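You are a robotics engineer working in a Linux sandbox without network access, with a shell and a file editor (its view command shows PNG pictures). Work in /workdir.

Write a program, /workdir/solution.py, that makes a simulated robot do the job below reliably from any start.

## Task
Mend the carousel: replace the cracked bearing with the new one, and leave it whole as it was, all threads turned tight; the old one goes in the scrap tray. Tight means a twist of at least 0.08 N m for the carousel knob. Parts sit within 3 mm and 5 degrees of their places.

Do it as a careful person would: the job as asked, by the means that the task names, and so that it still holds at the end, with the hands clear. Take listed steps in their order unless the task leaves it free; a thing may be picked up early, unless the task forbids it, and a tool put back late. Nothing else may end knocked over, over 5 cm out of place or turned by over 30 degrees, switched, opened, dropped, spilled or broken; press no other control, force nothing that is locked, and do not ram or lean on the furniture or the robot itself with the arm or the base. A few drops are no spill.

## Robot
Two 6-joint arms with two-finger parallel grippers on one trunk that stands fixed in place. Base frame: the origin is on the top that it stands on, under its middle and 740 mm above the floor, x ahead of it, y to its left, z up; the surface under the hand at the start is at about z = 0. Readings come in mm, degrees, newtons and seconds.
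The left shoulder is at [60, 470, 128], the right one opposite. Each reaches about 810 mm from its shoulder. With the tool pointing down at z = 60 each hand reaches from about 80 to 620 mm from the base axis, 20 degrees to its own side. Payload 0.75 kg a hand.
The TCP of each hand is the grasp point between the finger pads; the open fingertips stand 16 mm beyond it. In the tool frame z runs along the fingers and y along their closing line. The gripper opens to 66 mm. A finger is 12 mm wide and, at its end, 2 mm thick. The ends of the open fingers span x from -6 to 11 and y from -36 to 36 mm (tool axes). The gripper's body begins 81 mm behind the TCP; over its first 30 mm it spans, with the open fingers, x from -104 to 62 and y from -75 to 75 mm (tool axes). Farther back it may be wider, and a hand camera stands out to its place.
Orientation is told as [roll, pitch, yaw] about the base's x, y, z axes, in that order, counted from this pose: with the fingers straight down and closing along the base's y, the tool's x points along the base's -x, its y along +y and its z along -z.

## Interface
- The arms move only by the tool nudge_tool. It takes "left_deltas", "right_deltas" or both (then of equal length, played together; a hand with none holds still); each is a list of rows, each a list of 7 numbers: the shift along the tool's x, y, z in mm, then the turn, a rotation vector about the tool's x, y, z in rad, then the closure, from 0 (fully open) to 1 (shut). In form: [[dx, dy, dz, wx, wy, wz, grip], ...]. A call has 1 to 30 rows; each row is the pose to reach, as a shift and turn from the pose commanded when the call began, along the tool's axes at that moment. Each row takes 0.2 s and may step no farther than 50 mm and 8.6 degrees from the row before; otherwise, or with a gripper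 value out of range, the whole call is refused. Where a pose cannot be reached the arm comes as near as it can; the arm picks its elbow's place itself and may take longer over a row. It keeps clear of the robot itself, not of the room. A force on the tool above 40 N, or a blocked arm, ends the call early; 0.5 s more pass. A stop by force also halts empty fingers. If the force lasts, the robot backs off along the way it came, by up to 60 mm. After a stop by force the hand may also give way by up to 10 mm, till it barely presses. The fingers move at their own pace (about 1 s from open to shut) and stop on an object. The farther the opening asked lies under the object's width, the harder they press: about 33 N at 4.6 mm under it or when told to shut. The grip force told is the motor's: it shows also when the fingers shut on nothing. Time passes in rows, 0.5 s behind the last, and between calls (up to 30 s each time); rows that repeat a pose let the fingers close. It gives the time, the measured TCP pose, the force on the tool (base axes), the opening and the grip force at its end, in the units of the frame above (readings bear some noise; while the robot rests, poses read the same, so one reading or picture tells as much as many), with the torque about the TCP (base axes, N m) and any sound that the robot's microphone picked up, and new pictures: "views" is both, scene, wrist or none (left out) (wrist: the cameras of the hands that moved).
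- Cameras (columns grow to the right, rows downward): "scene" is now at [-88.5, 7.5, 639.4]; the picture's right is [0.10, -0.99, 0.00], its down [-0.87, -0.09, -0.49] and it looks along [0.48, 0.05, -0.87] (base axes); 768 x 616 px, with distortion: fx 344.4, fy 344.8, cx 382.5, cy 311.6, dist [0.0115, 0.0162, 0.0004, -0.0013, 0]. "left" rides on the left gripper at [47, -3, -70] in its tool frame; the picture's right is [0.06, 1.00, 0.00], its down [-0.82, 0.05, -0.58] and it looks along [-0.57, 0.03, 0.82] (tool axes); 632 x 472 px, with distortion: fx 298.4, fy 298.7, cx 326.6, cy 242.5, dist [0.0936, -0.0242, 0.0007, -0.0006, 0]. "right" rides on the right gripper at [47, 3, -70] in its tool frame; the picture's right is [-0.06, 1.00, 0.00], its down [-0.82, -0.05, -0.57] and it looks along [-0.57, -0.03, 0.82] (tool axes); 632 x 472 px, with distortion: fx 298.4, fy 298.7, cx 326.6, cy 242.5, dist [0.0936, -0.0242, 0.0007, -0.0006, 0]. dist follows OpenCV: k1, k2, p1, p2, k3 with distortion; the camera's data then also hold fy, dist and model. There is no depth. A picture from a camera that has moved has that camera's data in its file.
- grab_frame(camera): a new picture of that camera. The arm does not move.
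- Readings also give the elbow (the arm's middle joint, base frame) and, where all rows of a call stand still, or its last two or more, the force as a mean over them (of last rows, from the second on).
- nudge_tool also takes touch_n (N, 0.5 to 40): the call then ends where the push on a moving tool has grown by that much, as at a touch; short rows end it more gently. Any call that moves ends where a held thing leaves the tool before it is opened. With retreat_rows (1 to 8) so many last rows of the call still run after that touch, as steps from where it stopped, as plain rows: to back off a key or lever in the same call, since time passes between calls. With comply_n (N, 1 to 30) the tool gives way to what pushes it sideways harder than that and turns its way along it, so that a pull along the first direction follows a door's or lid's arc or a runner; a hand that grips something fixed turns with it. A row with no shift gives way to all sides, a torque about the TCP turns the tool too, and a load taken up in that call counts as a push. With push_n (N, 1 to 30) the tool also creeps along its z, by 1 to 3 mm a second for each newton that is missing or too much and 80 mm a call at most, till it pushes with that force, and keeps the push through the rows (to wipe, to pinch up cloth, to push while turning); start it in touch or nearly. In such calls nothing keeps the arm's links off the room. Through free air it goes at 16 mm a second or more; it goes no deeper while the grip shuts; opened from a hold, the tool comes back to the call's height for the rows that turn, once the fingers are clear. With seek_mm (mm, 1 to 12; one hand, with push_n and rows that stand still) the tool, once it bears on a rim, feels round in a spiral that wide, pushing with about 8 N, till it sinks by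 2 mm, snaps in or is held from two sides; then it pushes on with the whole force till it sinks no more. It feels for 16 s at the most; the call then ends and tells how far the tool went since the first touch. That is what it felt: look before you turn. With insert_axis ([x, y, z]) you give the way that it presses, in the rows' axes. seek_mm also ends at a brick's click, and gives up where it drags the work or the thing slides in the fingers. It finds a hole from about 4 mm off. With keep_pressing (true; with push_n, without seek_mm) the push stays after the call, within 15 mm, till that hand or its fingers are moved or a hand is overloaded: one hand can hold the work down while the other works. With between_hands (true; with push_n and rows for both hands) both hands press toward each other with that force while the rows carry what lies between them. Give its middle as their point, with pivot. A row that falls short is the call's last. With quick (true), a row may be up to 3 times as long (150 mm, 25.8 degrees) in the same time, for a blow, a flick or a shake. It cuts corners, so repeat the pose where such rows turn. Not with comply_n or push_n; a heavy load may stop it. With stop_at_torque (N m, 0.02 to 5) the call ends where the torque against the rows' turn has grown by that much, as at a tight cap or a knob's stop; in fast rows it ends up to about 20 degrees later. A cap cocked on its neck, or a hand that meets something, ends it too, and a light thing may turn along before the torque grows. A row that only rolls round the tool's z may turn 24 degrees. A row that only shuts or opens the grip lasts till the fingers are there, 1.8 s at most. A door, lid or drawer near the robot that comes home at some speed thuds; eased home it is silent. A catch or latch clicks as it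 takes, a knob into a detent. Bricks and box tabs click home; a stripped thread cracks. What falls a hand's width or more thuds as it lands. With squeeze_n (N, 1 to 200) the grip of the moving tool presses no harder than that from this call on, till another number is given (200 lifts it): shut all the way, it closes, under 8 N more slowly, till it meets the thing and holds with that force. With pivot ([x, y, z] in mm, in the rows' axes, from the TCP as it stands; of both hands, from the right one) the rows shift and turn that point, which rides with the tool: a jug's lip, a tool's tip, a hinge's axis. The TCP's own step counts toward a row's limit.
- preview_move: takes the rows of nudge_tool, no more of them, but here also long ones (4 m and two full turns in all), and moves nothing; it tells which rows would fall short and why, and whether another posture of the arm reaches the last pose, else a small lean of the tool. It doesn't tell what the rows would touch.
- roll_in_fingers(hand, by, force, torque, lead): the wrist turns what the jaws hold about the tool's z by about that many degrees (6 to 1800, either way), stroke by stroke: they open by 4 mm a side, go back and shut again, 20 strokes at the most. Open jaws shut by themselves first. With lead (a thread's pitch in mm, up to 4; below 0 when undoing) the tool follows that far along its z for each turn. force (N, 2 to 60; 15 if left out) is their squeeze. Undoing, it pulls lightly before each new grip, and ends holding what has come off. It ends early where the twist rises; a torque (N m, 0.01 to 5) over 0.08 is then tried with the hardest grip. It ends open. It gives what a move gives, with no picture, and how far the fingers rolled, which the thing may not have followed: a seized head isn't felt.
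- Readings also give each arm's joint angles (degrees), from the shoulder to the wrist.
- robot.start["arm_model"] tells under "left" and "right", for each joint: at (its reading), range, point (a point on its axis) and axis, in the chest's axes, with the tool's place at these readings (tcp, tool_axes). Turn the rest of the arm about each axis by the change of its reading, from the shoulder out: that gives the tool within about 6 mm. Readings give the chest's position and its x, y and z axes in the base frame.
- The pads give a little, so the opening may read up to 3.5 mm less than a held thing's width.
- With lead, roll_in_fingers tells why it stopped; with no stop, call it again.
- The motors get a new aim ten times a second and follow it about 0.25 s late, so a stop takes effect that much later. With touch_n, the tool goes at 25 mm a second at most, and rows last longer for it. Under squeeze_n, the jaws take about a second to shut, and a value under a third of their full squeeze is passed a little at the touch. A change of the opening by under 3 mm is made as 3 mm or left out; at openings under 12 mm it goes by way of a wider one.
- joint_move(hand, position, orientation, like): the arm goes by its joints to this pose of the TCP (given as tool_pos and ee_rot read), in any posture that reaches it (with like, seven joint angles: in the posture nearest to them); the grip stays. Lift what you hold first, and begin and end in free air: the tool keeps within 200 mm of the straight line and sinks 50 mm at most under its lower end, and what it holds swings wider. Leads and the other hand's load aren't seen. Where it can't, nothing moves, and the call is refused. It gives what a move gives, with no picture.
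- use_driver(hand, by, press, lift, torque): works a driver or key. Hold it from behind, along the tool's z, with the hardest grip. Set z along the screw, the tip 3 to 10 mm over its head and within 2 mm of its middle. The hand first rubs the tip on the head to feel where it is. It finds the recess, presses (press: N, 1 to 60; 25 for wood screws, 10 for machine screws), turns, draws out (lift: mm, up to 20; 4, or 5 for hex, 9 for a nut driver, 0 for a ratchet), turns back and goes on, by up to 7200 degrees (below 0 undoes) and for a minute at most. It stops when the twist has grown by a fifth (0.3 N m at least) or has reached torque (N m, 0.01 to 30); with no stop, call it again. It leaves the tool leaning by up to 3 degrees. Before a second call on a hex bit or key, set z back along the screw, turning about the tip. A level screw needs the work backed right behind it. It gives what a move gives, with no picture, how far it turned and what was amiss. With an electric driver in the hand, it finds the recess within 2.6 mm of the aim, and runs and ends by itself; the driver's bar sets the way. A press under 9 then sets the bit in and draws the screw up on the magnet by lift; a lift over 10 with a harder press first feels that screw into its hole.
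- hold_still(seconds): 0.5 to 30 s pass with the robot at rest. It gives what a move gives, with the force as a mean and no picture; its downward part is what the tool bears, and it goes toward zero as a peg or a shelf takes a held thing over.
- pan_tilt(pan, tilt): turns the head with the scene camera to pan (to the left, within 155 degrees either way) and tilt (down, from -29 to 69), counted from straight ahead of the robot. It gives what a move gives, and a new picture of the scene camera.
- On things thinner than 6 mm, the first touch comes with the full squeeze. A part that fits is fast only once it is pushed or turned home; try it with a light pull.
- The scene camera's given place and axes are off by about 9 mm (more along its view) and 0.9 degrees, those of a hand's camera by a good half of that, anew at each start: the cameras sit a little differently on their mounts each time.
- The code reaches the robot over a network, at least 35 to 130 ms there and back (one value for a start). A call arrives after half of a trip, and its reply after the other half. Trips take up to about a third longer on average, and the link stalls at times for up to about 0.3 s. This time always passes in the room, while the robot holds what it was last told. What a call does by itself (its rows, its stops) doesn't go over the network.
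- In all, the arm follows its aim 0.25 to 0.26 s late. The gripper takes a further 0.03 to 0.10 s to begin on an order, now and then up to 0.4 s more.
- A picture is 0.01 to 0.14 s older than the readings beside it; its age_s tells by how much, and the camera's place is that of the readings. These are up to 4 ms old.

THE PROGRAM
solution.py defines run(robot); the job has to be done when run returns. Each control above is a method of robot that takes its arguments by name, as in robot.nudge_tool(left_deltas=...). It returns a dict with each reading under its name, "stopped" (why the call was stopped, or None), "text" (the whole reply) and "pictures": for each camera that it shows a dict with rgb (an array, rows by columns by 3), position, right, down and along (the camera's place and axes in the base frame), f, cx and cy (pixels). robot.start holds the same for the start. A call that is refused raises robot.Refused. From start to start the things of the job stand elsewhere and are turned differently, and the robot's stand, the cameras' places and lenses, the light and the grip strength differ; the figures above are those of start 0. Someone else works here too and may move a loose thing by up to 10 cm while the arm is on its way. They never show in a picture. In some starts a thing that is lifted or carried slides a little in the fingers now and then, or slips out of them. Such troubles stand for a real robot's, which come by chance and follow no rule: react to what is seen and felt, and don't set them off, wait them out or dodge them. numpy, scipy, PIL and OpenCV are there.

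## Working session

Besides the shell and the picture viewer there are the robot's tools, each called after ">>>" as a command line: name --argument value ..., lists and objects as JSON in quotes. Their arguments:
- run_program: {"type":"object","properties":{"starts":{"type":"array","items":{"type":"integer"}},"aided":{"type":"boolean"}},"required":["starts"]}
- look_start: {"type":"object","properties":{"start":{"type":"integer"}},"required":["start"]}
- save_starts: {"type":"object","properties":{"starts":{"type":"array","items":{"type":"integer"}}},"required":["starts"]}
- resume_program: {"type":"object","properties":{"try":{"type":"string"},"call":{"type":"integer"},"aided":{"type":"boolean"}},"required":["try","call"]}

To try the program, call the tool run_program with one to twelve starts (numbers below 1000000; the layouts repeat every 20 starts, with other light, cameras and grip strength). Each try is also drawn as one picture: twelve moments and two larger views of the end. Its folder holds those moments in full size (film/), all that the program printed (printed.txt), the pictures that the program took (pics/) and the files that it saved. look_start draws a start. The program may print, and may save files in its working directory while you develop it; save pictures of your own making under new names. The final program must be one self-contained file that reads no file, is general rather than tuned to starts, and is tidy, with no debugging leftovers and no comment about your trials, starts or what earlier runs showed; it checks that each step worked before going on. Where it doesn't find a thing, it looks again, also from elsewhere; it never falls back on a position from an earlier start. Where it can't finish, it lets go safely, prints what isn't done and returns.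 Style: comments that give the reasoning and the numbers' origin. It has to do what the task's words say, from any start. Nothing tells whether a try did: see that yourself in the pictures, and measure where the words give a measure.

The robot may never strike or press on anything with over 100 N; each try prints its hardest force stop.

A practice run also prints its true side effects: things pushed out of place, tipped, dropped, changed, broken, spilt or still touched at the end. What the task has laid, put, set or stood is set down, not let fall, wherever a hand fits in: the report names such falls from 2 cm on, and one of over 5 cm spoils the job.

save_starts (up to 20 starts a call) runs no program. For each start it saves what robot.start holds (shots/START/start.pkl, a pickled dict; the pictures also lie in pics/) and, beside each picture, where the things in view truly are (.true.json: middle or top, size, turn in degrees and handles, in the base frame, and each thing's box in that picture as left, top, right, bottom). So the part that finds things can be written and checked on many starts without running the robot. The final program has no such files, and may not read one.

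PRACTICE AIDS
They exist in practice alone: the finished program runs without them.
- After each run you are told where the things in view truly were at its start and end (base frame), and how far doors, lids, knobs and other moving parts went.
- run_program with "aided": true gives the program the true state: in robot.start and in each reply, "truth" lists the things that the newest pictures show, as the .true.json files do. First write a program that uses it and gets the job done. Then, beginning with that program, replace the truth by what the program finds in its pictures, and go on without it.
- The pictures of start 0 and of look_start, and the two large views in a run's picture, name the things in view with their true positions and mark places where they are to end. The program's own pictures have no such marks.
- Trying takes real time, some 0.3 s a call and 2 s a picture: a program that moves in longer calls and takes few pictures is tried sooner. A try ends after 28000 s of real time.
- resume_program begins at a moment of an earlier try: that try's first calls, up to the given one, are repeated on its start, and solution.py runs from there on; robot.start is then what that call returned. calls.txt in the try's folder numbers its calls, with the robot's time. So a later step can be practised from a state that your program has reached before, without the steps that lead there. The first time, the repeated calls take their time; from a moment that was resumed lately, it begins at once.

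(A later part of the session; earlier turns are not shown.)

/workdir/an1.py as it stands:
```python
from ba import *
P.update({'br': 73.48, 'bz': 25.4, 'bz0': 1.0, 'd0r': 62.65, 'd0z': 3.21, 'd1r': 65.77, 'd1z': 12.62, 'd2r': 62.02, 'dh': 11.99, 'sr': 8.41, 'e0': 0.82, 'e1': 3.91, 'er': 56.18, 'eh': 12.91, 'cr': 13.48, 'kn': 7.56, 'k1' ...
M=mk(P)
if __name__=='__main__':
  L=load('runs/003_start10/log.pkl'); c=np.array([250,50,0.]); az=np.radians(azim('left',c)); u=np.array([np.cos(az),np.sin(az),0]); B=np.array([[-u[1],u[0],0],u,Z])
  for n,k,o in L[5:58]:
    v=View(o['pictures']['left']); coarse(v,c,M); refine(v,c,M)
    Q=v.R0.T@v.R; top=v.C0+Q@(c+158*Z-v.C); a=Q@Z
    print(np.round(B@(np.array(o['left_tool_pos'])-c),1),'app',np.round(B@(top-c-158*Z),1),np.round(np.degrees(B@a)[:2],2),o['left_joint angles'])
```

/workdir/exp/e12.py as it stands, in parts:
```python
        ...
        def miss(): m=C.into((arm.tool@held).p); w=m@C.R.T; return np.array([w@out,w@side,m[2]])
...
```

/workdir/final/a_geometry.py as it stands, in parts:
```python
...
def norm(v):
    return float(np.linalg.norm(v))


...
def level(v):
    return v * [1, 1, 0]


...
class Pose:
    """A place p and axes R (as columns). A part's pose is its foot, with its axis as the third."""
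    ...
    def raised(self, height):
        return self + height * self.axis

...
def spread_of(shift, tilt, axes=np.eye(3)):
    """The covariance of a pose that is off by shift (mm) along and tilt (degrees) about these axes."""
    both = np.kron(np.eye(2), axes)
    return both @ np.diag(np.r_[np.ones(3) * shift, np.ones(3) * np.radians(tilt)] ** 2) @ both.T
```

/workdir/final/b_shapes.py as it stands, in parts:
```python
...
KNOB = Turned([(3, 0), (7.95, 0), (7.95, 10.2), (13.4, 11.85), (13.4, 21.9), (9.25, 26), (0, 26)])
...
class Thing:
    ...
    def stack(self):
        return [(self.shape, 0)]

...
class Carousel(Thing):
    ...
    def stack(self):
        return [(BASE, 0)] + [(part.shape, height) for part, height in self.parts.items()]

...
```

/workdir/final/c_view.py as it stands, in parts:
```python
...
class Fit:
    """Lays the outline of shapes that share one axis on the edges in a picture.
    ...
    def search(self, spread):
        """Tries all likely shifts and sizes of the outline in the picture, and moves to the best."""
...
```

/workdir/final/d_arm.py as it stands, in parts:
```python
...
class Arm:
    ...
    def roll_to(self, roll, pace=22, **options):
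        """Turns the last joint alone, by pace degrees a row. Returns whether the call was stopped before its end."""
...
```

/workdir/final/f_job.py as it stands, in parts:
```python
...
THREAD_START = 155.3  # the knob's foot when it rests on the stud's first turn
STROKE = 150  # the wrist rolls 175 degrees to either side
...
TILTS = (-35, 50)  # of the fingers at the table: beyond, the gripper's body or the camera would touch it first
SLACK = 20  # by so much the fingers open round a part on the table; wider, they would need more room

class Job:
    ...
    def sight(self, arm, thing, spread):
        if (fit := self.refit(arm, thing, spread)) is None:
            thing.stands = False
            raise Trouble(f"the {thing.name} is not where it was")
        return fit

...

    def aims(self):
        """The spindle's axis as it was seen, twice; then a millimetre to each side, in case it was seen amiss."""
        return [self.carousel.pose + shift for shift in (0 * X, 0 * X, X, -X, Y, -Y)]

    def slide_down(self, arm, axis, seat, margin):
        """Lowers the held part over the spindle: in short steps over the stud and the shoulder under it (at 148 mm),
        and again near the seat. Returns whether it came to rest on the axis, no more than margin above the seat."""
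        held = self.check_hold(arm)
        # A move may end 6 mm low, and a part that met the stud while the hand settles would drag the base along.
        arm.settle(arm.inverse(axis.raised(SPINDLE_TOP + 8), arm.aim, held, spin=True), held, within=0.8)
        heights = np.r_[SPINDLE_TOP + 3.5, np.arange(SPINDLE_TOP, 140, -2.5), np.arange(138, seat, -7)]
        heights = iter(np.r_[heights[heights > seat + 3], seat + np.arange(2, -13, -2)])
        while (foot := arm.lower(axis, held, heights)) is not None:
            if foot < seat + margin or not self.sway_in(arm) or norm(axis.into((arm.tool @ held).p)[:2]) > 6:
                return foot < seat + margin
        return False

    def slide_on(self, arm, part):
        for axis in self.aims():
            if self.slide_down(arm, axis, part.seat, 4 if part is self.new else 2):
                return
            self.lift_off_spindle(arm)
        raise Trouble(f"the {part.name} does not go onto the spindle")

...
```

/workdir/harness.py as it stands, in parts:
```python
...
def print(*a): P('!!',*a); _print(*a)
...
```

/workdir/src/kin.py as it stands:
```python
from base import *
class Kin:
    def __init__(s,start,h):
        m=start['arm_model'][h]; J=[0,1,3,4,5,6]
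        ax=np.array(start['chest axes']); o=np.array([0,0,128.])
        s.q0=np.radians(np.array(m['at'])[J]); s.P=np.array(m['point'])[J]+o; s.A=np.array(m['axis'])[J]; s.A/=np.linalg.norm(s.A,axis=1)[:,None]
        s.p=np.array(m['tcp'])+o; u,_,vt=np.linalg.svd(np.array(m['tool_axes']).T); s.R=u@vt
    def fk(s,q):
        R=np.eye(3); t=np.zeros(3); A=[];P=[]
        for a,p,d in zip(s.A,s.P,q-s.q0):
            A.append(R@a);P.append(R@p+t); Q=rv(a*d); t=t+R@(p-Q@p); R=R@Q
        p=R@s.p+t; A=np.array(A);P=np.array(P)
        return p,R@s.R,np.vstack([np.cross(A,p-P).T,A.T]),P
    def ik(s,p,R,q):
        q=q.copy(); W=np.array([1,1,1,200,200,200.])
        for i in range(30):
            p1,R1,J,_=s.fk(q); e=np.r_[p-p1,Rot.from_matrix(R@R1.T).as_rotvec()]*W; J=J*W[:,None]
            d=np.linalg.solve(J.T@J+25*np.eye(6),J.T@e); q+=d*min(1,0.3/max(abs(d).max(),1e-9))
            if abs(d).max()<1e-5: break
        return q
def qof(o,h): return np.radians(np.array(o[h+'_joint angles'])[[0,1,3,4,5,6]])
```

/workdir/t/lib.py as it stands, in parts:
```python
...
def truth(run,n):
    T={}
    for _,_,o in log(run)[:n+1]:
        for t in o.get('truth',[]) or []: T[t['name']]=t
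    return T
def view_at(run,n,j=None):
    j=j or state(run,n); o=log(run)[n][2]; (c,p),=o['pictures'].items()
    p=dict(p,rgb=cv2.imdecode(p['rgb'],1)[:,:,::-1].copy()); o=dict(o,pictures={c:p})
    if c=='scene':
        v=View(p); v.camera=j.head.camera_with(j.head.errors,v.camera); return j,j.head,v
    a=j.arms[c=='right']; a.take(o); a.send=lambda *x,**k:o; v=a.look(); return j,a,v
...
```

```bash
cd /workdir && cat > t/knob.py <<'EOF'
from lib import *
import re
vec=lambda s:np.array(s.split(),float)
rows=[]
for d in sorted(x for a in sys.argv[1:] for x in glob.glob(f'runs/{a}*')):
    run=d[5:]; lines=open(d+'/dev.txt').read().split('\n'); on=False; st=0
    for i,l in enumerate(lines):
        if '== ' in l: on='start_thread' in l; k=0; n0=int(l.split()[0])
        if not on: continue
        if ' hold ' in l: nh=int(l.split()[0]); st=1
        if ' settle ' in l and st==1: miss=vec(re.search(r'\[([^\]]+)\]',l).group(1)); st=2
        if ' lower ' in l and st==2:
            st=0; n=int(l.split()[0]); rel,at=[vec(x) for x in re.findall(r'\[([^\]]+)\]',l)[:2]]
            T=truth(run,n); tk=np.array(T['carousel knob']['centre']); tb=np.array(T['walnut collar']['centre'])
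            j,a,v=view_at(run,nh); held=None
            h=[l2 for l2 in lines if l2.startswith(f'{nh}   hold')][0]; hp=vec(re.search(r' at \[([^\]]+)\]',h).group(1))
            # the carousel as the hold picture shows it
            j.carousel.pose=j.carousel.pose+level(at-rel-j.carousel.pose.p)
            f=Fit(v,j.carousel.stack(),Pose(j.carousel.pose.p),spread_of([1.5,1.5,1],0.4),[(KNOB,Pose(hp))])
            rel2=(at-f.pose.raised(156).p)[:2]
            print(run,k,'miss',miss[:2],'rel',rel[:2],round(norm(rel[:2]),1),'same-roll',rel2,round(norm(rel2),1),'z',round(rel[2],1),'true',(tk-tb)[:2],tk[2]-13,'IN' if tk[2]-13<157 else 'TOP'); k+=1
EOF
./py t/knob.py 031 032 2>&1 | cut -c1-170
```

```text
031_start60 0 miss [-0.43  0.4 ] rel [-0.35 -0.43] 0.6 same-roll [-0.03 -0.12] 0.1 z 155.2 true [0. 1.] 155.0 IN
031_start61 0 miss [0.18 0.45] rel [-1.4  -0.07] 1.4 same-roll [-0.62 -0.21] 0.7 z 154.8 true [-1.  0.] 155.0 IN
031_start62 0 miss [ 0.56 -0.21] rel [ 0.06 -0.01] 0.1 same-roll [-0.02  0.24] 0.2 z 155.0 true [0. 0.] 155.0 IN
031_start63 0 miss [-0.05 -0.24] rel [-0.98  0.43] 1.1 same-roll [-0.95 -0.17] 1.0 z 155.5 true [0. 0.] 155.0 IN
031_start64 0 miss [0.09 0.71] rel [-0.46  0.09] 0.5 same-roll [-0.69  0.14] 0.7 z 154.7 true [0. 0.] 155.0 IN
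031_start65 0 miss [0.2  0.58] rel [-0.12 -2.94] 2.9 same-roll [-0.4  -3.31] 3.3 z 157.3 true [ 0. -3.] 157.0 TOP
031_start65 1 miss [-0.41  0.07] rel [-0.12  0.46] 0.5 same-roll [-0.    0.23] 0.2 z 155.2 true [0. 1.] 155.0 IN
031_start66 0 miss [0.75 0.61] rel [-0.6  0.7] 0.9 same-roll [-0.14 -0.36] 0.4 z 155.3 true [0. 1.] 155.0 IN
031_start67 0 miss [-0.06  0.33] rel [-0.13 -0.05] 0.1 same-roll [ 0.93 -1.02] 1.4 z 158.4 true [1. 0.] 158.0 TOP
031_start67 1 miss [-0.23 -0.98] rel [0.5  0.93] 1.1 same-roll [ 1.92 -0.42] 2.0 z 158.3 true [2. 0.] 158.0 TOP
031_start67 2 miss [0.71 0.3 ] rel [ 0.04 -0.96] 1.0 same-roll [ 3.12 -2.39] 3.9 z 158.4 true [ 3. -2.] 158.0 TOP
031_start67 3 miss [-0.44  0.12] rel [ 1.35 -0.15] 1.4 same-roll [ 2.48 -1.46] 2.9 z 158.4 true [ 3. -1.] 158.0 TOP
031_start67 4 miss [0.02 0.51] rel [-0.54 -0.41] 0.7 same-roll [ 1.65 -1.03] 1.9 z 157.7 true [2. 0.] 158.0 TOP
031_start68 0 miss [-0.55  0.05] rel [ 0.83 -0.45] 0.9 same-roll [ 1.09 -0.72] 1.3 z 159.4 true [ 6. -4.] 158.0 TOP
031_start68 0 miss [ 0.51 -0.72] rel [-0.06  0.56] 0.6 same-roll [ 0.37 -0.67] 0.8 z 158.9 true [0. 0.] 158.0 TOP
031_start68 1 miss [ 0.53 -0.25] rel [0.42 0.14] 0.4 same-roll [ 0.91 -0.3 ] 1.0 z 158.6 true [1. 0.] 158.0 TOP
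031_start68 2 miss [-0.43  0.22] rel [-0.58 -0.69] 0.9 same-roll [ 0.94 -1.5 ] 1.8 z 158.4 true [ 2. -1.] 158.0 TOP
031_start69 0 miss [-0.19  0.14] rel [-0.02 -0.04] 0.0 same-roll [0.24 0.15] 0.3 z 155.8 true [0. 0.] 155.0 IN
032_start70 0 miss [0.25 0.19] rel [-0.01 -0.05] 0.1 same-roll [0.31 0.48] 0.6 z 155.5 true [1. 0.] 155.0 IN
032_start71 0 miss [0.11 0.06] rel [0.39 0.35] 0.5 same-roll [0.72 0.14] 0.7 z 157.3 true [1. 0.] 158.0 TOP
032_start72 0 miss [-0.71 -0.08] rel [0.17 0.  ] 0.2 same-roll [-0.22 -0.22] 0.3 z 154.7 true [-1.  0.] 155.0 IN
032_start73 0 miss [0.21 0.06] rel [ 0.31 -1.13] 1.2 same-roll [ 0.2  -0.87] 0.9 z 160.0 true [ 0. -1.] 160.0 TOP
032_start73 0 miss [-0.55  0.19] rel [-0.18  0.2 ] 0.3 same-roll [-0.32  0.34] 0.5 z 155.0 true [-1.  1.] 155.0 IN
032_start74 0 miss [0.44 0.47] rel [ 0.17 -0.02] 0.2 same-roll [ 1.2  -0.52] 1.3 z 157.7 true [1. 0.] 158.0 TOP
032_start74 1 miss [ 0.65 -0.2 ] rel [0.83 0.21] 0.9 same-roll [ 2.01 -0.1 ] 2.0 z 157.6 true [2. 0.] 158.0 TOP
032_start74 2 miss [-0.38 -0.59] rel [0.51 0.65] 0.8 same-roll [2.72 0.13] 2.7 z 157.6 true [2. 0.] 158.0 TOP
032_start74 3 miss [-0.29 -0.65] rel [1.26 0.41] 1.3 same-roll [ 1.41 -0.25] 1.4 z 157.9 true [1. 0.] 158.0 TOP
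032_start74 4 miss [-0.59 -0.51] rel [0.65 0.7 ] 1.0 same-roll [1.68 1.33] 2.1 z 157.8 true [2. 1.] 158.0 TOP
032_start74 5 miss [-0.48  0.14] rel [0.25 0.29] 0.4 same-roll [ 1.22 -1.12] 1.7 z 157.8 true [ 1. -1.] 158.0 TOP
032_start74 0 miss [0.17 0.75] rel [-0.32 -0.49] 0.6 same-roll [ 0.42 -0.64] 0.8 z 157.7 true [ 0. -1.] 158.0 TOP
032_start74 1 miss [ 0.4  -0.09] rel [ 0.19 -0.48] 0.5 same-roll [ 0.89 -0.85] 1.2 z 157.6 true [1. 0.] 158.0 TOP
032_start74 2 miss [-0.33  0.37] rel [ 0.49 -0.38] 0.6 same-roll [ 2.52 -0.82] 2.6 z 157.7 true [2. 0.] 158.0 TOP
032_start74 3 miss [0.05 0.08] rel [0.27 0.33] 0.4 same-roll [0.21 0.12] 0.2 z 157.3 true [0. 0.] 158.0 TOP
032_start74 4 miss [ 0.   -0.11] rel [0.89 0.13] 0.9 same-roll [1.82 0.91] 2.0 z 157.8 true [1. 1.] 158.0 TOP
032_start74 5 miss [-0.26 -0.47] rel [0.82 0.93] 1.2 same-roll [ 1.85 -0.37] 1.9 z 157.5 true [2. 0.] 158.0 TOP
032_start74 0 miss [0.69 0.74] rel [ 0.17 -0.16] 0.2 same-roll [ 1.25 -0.62] 1.4 z 157.7 true [ 1. -1.] 158.0 TOP
032_start74 1 miss [-0.16  0.01] rel [ 0.5  -0.48] 0.7 same-roll [ 1.72 -0.9 ] 1.9 z 157.6 true [ 1. -1.] 158.0 TOP
032_start75 0 miss [-0.38 -0.01] rel [1.04 0.16] 1.1 same-roll [0.91 0.44] 1.0 z 157.8 true [1. 0.] 158.0 TOP
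032_start75 0 miss [-0.9   0.01] rel [-0.54  0.36] 0.6 same-roll [-0.72  0.54] 0.9 z 154.9 true [0. 1.] 155.0 IN
032_start76 0 miss [-0.62 -0.01] rel [ 0.01 -0.05] 0.1 same-roll [ 0.52 -1.16] 1.3 z 158.1 true [ 0. -1.] 158.0 TOP
032_start76 1 miss [-0.3  -0.57] rel [ 0.02 -0.94] 0.9 same-roll [ 0.49 -1.94] 2.0 z 159.0 true [ 1. -1.] 158.0 TOP
032_start77 0 miss [1.42 0.61] rel [-0.63 -0.37] 0.7 same-roll [-0.7  0.3] 0.8 z 155.1 true [-1.  0.] 155.0 IN
032_start78 0 miss [0.8  0.44] rel [ 0.21 -0.17] 0.3 same-roll [0.02 0.04] 0.0 z 155.4 true [0. 0.] 155.0 IN
032_start79 0 miss [0.71 0.44] rel [-0.21 -0.03] 0.2 same-roll [-0.38  0.04] 0.4 z 154.7 true [0. 0.] 155.0 IN
```

```bash
cd /workdir && python - <<'EOF'
p='final/f_job.py'; s=open(p).read()
a=s.index('    def aims(self):'); b=s.index('    def slide_down(')
s=s[:a]+s[b:]
s=s.replace('''SLACK = 20 ''','''AIMS = 0.8 * np.array([0 * X, 0 * X, 0 * X, X, -X, Y, -Y])  # at the spindle as it was seen; then aside, in case that was amiss
SLACK = 20 ''')
s=s.replace('''        for axis in self.aims():
            if self.slide_down(arm, axis, part.seat, 4 if part is self.new else 2):''','''        for aside in AIMS:
            if self.slide_down(arm, self.carousel.pose + aside, part.seat, 4 if part is self.new else 2):''')
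s=s.replace('''        for axis in self.aims():
            arm.roll_to(-STROKE)
            self.slide_down(arm, axis, THREAD_START, 2.5)  # if it rests a little high, the turn may still bring it in
''','''        for aside in AIMS:
            arm.roll_to(-STROKE)
            # The thread takes the stud from 0.8 mm off at most. Seen at one roll, knob and stud share the camera's error.
            self.sight(arm, self.carousel, spread_of([1.5, 1.5, 1], 0.4))
            # If it rests on the stud's end, a sway would push it off; the turn may still bring it in.
            self.slide_down(arm, self.carousel.pose + aside, THREAD_START, margin=10)
''')
open(p,'w').write(s)
EOF
for r in 72 79; do echo == $r; grep -v "      go\|settle\|room\|  lower\|  cal\|  roll\|comes_off" runs/032_start$r/dev.txt | grep -B3 -A9 "Trouble" | cut -c1-175 | grep -v "sight . carousel q\|\[stop\]"; done | head -60
```

```text
== 72
306   loose at 26
307 !! Trouble: the right arm was stopped: stopped in row 12 (right hand): the held thing left the tool; the commanded pose is now the measured one.
307 == clear_hands t=508
322 == back_on_spindle cracked bearing t=535
324   height cracked bearing True 31.8 q=0.85 [([252.0, 151.0, 40.0], -94.0, 0, 324)]
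326 == hold_down t=548
341 == pull_off cracked bearing t=574
--
462   sight l ring dish q=0.81 [302.99 333.95  -0.1 ] d [ 0.18 -0.12 -0.16] lean [0.14 0.05] [([300.0, 332.0, 15.0], -60.0, 0, 462)]
466   hold ring dish w 25.4 q [0.83 0.83] in [1.6  0.   0.26] d [-0.53  0.12  0.12] -0.0 at [302.81 332.87  18.83] [([300.0, 331.0, 34.0], -60.0, 0, 466)]
467 !! Trouble: the left arm was stopped: stopped in row 6 (left hand): the held thing left the tool; the commanded pose is now the measured one.
467 == clear_hands t=770
475 == back_on_spindle ring dish t=780
477   height ring dish False -2.4 q=0.41 [([300.0, 331.0, 15.0], -61.0, 0, 477)]
480 == look_for ring dish t=791
481   places ring dish [[295.0, 330.0, 0.0]] [([300.0, 331.0, 15.0], -61.0, 0, 481)]
484   recog l ring dish q=0.89 s=0.79 col=0.8 [301.92 333.52  14.66] at [295. 330.   0.] lean 0 [([300.0, 331.0, 15.0], -61.0, 0, 484)]
487 == put_on ring dish t=806
== 79
261 !! Trouble: the left arm was stopped: stopped in row 8 (left hand): the held thing left the tool; the commanded pose is now the measured one.
261 == clear_hands t=454
270 == back_on_spindle ring dish t=467
272   height ring dish True 48.0 q=0.91 [([295.0, 106.0, 63.0], -97.0, 0, 272)]
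274   spot ring dish [140. 220.   0.]
274 == pull_off ring dish t=477
--
681   hold carousel knob w 25.7 q [0.89 0.93] in [ 0.33 -0.   -0.94] d [-0.24  0.2  -0.19] -0.2 at [388.61 408.64  19.2 ] [([390.0, 402.0, 31.0], 38.0, 1, 681)]
682    [snd] heard: thud
682 !! Trouble: the left arm was stopped: stopped in row 8 (left hand): the held thing left the tool; the commanded pose is now the measured one.
682 == clear_hands t=1063
690 == back_on_spindle carousel knob t=1072
692   height carousel knob False 159.2 q=0.25 [([437.0, 574.0, 13.0], -65.0, 180, 692)]
695 == look_for carousel knob t=1083
696   places carousel knob [[440.0, 590.0, 0.0]] [([437.0, 574.0, 13.0], -65.0, 180, 696)]
699   recog l carousel knob q=0.81 s=0.61 col=1.1 [432.72 580.86  13.52] at [440. 590.   0.] lean 177 [([437.0, 574.0, 13.0], -65.0, 180, 699)]
702 == put_on carousel knob t=1098
```

```bash
cd /workdir && ls final exp t && wc -l final/*.py && cat build.sh
```

```text
exp:
e1.py
e10.py
e11.py
e12.py
e13.py
e14.py
e15.py
e16.py
e17.py
e18.py
e2.py
e3.py
e4.py
e5.py
e6.py
e7.py
e8.py
e9.py
lib.py
none.py

final:
a_geometry.py
b_shapes.py
c_view.py
d_arm.py
e_table.py
f_job.py

t:
a.py
c22.py
c28.py
cal.py
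cal2.py
clr.py
col.py
col2.py
fall.py
fall2.py
fall3.py
fing.py
fs.py
j.py
k47.py
knob.py
lat.py
leaf.py
lib.py
map.py
nb.py
pics.py
post.py
room.py
scenes.py
show.py
spots.py
stiff.py
sum.py
track.py
tray.py
tray2.py
trayset.pkl
trayset.py
tw.py
under.py
v55.py
   97 final/a_geometry.py
  196 final/b_shapes.py
  178 final/c_view.py
  371 final/d_arm.py
  120 final/e_table.py
  684 final/f_job.py
 1646 total
#!/bin/bash
# build.sh [extra files...] : final modules (+ harness and extras for development)
cd /workdir; if [ $# -gt 0 ]; then cat final/*.py harness.py "$@" > solution.py; else cat final/*.py > solution.py; fi; python -c "import ast;ast.parse(open('solution.py').read())"
```

```bash
cd /workdir && cat final/a_*.py final/b_*.py
```

```text
import cv2
import numpy as np
from scipy import ndimage
from scipy.optimize import least_squares
from scipy.spatial.transform import Rotation

# ---------------------------------------------------------------- geometry

X, Y, UP = np.eye(3)
TOOL_DOWN = np.diag([-1.0, 1.0, -1.0])  # the tool's axes at roll = pitch = yaw = 0


def norm(v):
    return float(np.linalg.norm(v))


def unit(v):
    return v / np.maximum(np.linalg.norm(v, axis=-1, keepdims=True), 1e-12)


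def turn(rotvec):
    return cv2.Rodrigues(np.asarray(rotvec, float))[0]


def turn_onto(a, b):
    """The smallest turn that takes direction a to direction b."""
    w = np.cross(a, b)
    return turn(unit(w) * np.arctan2(norm(w), a @ b))


def level(v):
    return v * [1, 1, 0]


def heading(azimuth):
    return np.array([np.cos(azimuth), np.sin(azimuth), 0.0])


def upright_in_tool(tilt):
    """The axes, in the tool's frame, of what stands upright while the fingers point down and tilt degrees outward."""
    return TOOL_DOWN @ turn(np.radians(tilt) * Y)


def tilt_for(held):
    """The tilt of the fingers at which what has this pose in the tool stands upright."""
    return np.degrees(np.arctan2(-held.axis[0], -held.axis[2]))


def nearest_rotation(M):
    u, _, vt = np.linalg.svd(np.asarray(M, float))
    return u @ vt


class Pose:
    """A place p and axes R (as columns). A part's pose is its foot, with its axis as the third."""

    def __init__(self, p, R=np.eye(3)):
        self.p, self.R = np.array(p, float), np.array(R, float)
        self.axis = self.R[:, 2]

    def __matmul__(self, other):
        return Pose(self.out_of(other.p), self.R @ other.R)

    def __add__(self, shift):
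        return Pose(self.p + shift, self.R)

    def out_of(self, points):
        return self.p + points @ self.R.T

    def into(self, points):
        return (points - self.p) @ self.R

    def inverse(self):
        return Pose(-self.p @ self.R, self.R.T)

    def leaning(self):
        return np.degrees(np.arccos(np.clip(self.axis[2], -1, 1)))

    def raised(self, height):
        return self + height * self.axis

    def moved(self, change):
        return Pose(self.p + change[:3], turn(change[3:]) @ self.R)

    def way_to(self, other):
        """The shift and the turn that lead to the other pose."""
        return np.r_[other.p - self.p, Rotation.from_matrix(other.R @ self.R.T).as_rotvec()]

    def way_to_axis(self, other):
        """The same for a round part, whose turn about its own axis does not matter."""
        return self.way_to(Pose(other.p, turn_onto(self.axis, other.axis) @ self.R))


def spread_of(shift, tilt, axes=np.eye(3)):
    """The covariance of a pose that is off by shift (mm) along and tilt (degrees) about these axes."""
    both = np.kron(np.eye(2), axes)
    return both @ np.diag(np.r_[np.ones(3) * shift, np.ones(3) * np.radians(tilt)] ** 2) @ both.T


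# ---------------------------------------------------------------- the things of the job

class Turned:
    """A round part. Its profile is a list of (radius, height) from the foot out, up and in again.

    rims: the profile's corners that show as a line even within the outline. faint: those that never do.
    """

    def __init__(self, profile, rims=(), faint=()):
        self.profile, self.rims, self.faint = np.array(profile, float), rims, faint
        self.radius, self.height = self.profile.max(0)
        d = unit(np.diff(self.profile, axis=0))
        self.normals = np.c_[d[:, 1], -d[:, 0]]

    def contour(self, eye, spacing):
        """Points on the lines that the part shows to an eye, and the lines' directions there."""
        out, toward = max(np.hypot(eye[0], eye[1]), 1e-6), np.arctan2(eye[1], eye[0])
        found = []

        def faces_eye(k, angles):
            r, h = self.profile[k]
            return self.normals[k] @ [out * np.cos(angles) - r, np.full(len(angles), eye[2] - h)] > 0

        for k, normal in enumerate(self.normals):
            (r0, h0), (r1, h1) = self.profile[k:k + 2]
            before = self.normals[max(k - 1, 0)]
            if k not in self.faint and before[0] * normal[1] - before[1] * normal[0] > 0:
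                angles = np.linspace(0, 2 * np.pi, max(16, int(2 * np.pi * r0 / spacing)), endpoint=False)
                below, above = faces_eye(k - 1, angles), faces_eye(k, angles)
                angles = toward + angles[(below | above) if k in self.rims else (below ^ above)]
                u = np.c_[np.cos(angles), np.sin(angles), 0 * angles]
                found.append(np.c_[r0 * u + h0 * UP, np.cross(UP, u)])
            if normal[0] > 0.3:
                graze = (r0 - normal[1] / normal[0] * (eye[2] - h0)) / out
                for side in (-1, 1) if abs(graze) < 0.97 else ():
                    u = heading(toward + side * np.arccos(graze))
                    found.append(line_points(r0 * u + h0 * UP, r1 * u + h1 * UP, spacing))
        return np.vstack(found)

    def hides(self, eye, points):
        """For each point, whether the part stands between it and the eye."""
        reach = np.linalg.norm(points - eye, axis=1)
        ray = (points - eye) / reach[:, None]
        rise = ray[:, 2] + 1e-9
        a, b, c = (ray[:, :2] ** 2).sum(1), ray[:, :2] @ eye[:2], eye[:2] @ eye[:2]
        hidden = np.zeros(len(points), bool)
        profile = self.profile - [0.05, 0]  # shrunk by a hair, so that the part does not hide its own outline
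        for (r0, h0), (r1, h1) in zip(profile, profile[1:]):
            if h0 == h1:
                t = (h0 - eye[2]) / rise
                rr = a * t * t + 2 * b * t + c
                hidden |= (t > 0) & (t < reach - 1.5) & (rr >= min(r0, r1) ** 2) & (rr <= max(r0, r1) ** 2)
                continue
            slope = (r1 - r0) / (h1 - h0)
            g, m = r0 + slope * (eye[2] - h0), slope * rise
            qa, qb = a - m * m + 1e-12, b - g * m
            root = qb * qb - qa * (c - g * g)
            for side in (-1, 1):
                t = (side * np.sqrt(np.maximum(root, 0)) - qb) / qa
                h = eye[2] + t * rise
                hidden |= (root > 0) & (t > 0) & (t < reach - 1.5) & (h >= min(h0, h1)) & (h <= max(h0, h1))
        return hidden

    def distance(self, points):
        """From each point to the part's surface."""
        arms = np.c_[np.hypot(points[:, 0], points[:, 1]), points[:, 2]][:, None] - self.profile[:-1]
        steps = np.diff(self.profile, axis=0)
        along = np.clip((arms * steps).sum(2) / (steps * steps).sum(1), 0, 1)
        return np.linalg.norm(arms - along[..., None] * steps, axis=2).min(1)

    def depth(self, up):
        """How far the part reaches down under its foot, if this direction of its own is up."""
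        return (self.profile @ [np.hypot(up[0], up[1]), -up[2]]).max()


class Edges:
    """A thing that is known by straight edges: (from, to, the side that it shows to, or zeros for all)."""

    def __init__(self, edges):
        self.edges = np.array(edges, float)
        self.radius = np.linalg.norm(self.edges[:, :2, :2], axis=2).max()
        self.height = self.edges[:, :2, 2].max()

    def contour(self, eye, spacing):
        return np.vstack([line_points(a, b, spacing) for a, b, side in self.edges if side @ (eye - a) >= 0])

    def hides(self, eye, points):
        return np.zeros(len(points), bool)


class Tray(Edges):
    """An open box. Its rim is rounded, so only the edge that is farther from the eye shows, and no corner."""

    def __init__(self, length, width, height, wall, corner):
        self.half, self.wall, edges = np.array([length, width]) / 2, wall, []
        for out, far, half in ((X, length, width), (-X, length, width), (Y, width, length), (-Y, width, length)):
            outer, along = out * far / 2 + height * UP, np.cross(UP, out) * (half / 2 - corner)
            edges += [(middle - along, middle + along, side) for middle, side in ((outer, -out), (outer - wall * out, out))]
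        super().__init__(edges)

    def outside(self, points):
        return (abs(points[..., :2]) - self.half).max(-1)

    def distance(self, points):
        return np.maximum(abs(self.outside(points) + self.wall / 2) - self.wall / 2, points[:, 2] - self.height)


def line_points(a, b, spacing):
    n = int(norm(b - a) / spacing + 0.5)
    return np.c_[a + np.outer((np.arange(n) + 0.5) / max(n, 1), b - a), np.tile(unit(b - a), (n, 1))]


def ring(radius, height):
    return Turned([(BORE, 0), (radius, 0), (radius, height), (BORE, height), (BORE, 0)], rims=(2, 3))


def fingertips(opening):
    """The outline of both fingers' ends as the hand's camera sees it, in the tool's frame."""
    corners = np.array([(12.3, 6.2, 0.6), (9.15, 0, 15.6), (-1.35, 0, 15.6), (-4.35, 0, -1.4)]) + Y * opening / 2
    return Edges([(a * [1, side, 1], b * [1, side, 1], 0 * UP) for a, b in zip(corners, corners[1:]) for side in (-1, 1)])


# All sizes in mm, as measured in close pictures of the parts.
BORE = 4.6
BASE = Turned([(0, 0), (74.8, 0), (74.4, 24.3), (73.7, 24.9), (13, 24.9), (13, 32), (4, 32), (4, 147.4), (2.9, 148.4),
               (2.9, 156.8), (1.8, 158), (0, 158)], rims=(5,), faint=(1, 7, 9))
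BEARING = ring(17.9, 16)
DISH = Turned([(BORE, 0), (18, 0), (63, 2.95), (66.05, 12), (62.5, 12), (58, 5), (12.6, 4), (12.6, 30), (BORE, 30), (BORE, 0)],
              rims=(2, 3, 4, 7, 8))
SPACER = ring(8.9, 34)
DISC = Turned([(BORE, 0), (56.5, 0.5), (56.5, 3.6), (13, 3.6), (13, 24), (BORE, 24), (BORE, 0)], rims=(1, 2, 4, 5))
COLLAR = ring(13.9, 12)
KNOB = Turned([(3, 0), (7.95, 0), (7.95, 10.2), (13.4, 11.85), (13.4, 21.9), (9.25, 26), (0, 26)])
TRAY = Tray(120, 90, 29, wall=4, corner=9)
PADS = np.array([3.9, 0, 10])  # where a part is gripped, in the tool's frame: near the fingertips' middle


class Thing:
    """colour: as Survey tells it. stands: whether it is known to stand or lie free, at its pose."""

    def __init__(self, name, shape, colour):
        self.name, self.shape, self.colour = name, shape, np.array(colour)
        self.pose, self.stands = None, False

    @property
    def scatter(self):
        """Of its colour, from one light and camera to another."""
        return [0.12, 0.13, 0.45] + 0.2 * abs(self.colour)

    def stack(self):
        return [(self.shape, 0)]

    def bodies(self):
        return [(shape, self.pose.raised(height)) for shape, height in self.stack()]


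class Carousel(Thing):
    """parts: what is on its spindle, from the bottom up, each with the height of its foot."""

    def __init__(self, parts, colour):
        super().__init__("carousel", BASE, colour)
        self.parts = {part: part.seat for part in parts}

    def stack(self):
        return [(BASE, 0)] + [(part.shape, height) for part, height in self.parts.items()]

    def floors(self):
        """(radius, height) of the surfaces on which a fallen part can come to rest."""
        plates = {BASE: 24.9, DISH: 4.5, DISC: 3.6}
        return [(shape.radius, height + plates[shape]) for shape, height in self.stack() if shape in plates]


class Part(Thing):
    """seat: the height of its foot on the carousel. It is gripped grip mm above its foot, where the jaws read
    width mm, with the fingers tilted so far that the spindle's top stays short of the gripper's body.
    leans: the angles at which it can lie after a fall. It is then gripped at its waist."""

    def __init__(self, name, shape, colour, seat, grip, width, tilt, leans=(90,), waist=None):
        super().__init__(name, shape, colour)
        self.seat, self.grip, self.width, self.tilt, self.leans = seat, grip, width, tilt, leans
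        self.waist, R = waist or shape.height / 2, upright_in_tool(tilt)
        self.held = Pose((PADS if tilt else PADS * UP) - grip * R[:, 2], R)  # to be rolled, it lies on the tool's own axis
        self.arm = None  # the arm that takes it off the spindle and puts it on
        self.side = None  # the bearing of the hand that has set it down
        self.tries = []  # the tool's axes at the tries to pick it up that have failed

    def rests(self, place):
        """The poses in which it can rest with its middle over this place."""
        poses = [Pose(place)]
        for lean in self.leans:
            for azimuth in np.radians(np.arange(0, 360 if lean < 180 else 1, 15)):
                R = turn(azimuth * UP) @ turn(np.radians(lean) * Y)
                poses.append(Pose(place + self.shape.depth(R[2]) * UP - level(R[:, 2]) * self.shape.height / 2, R))
        return poses
```

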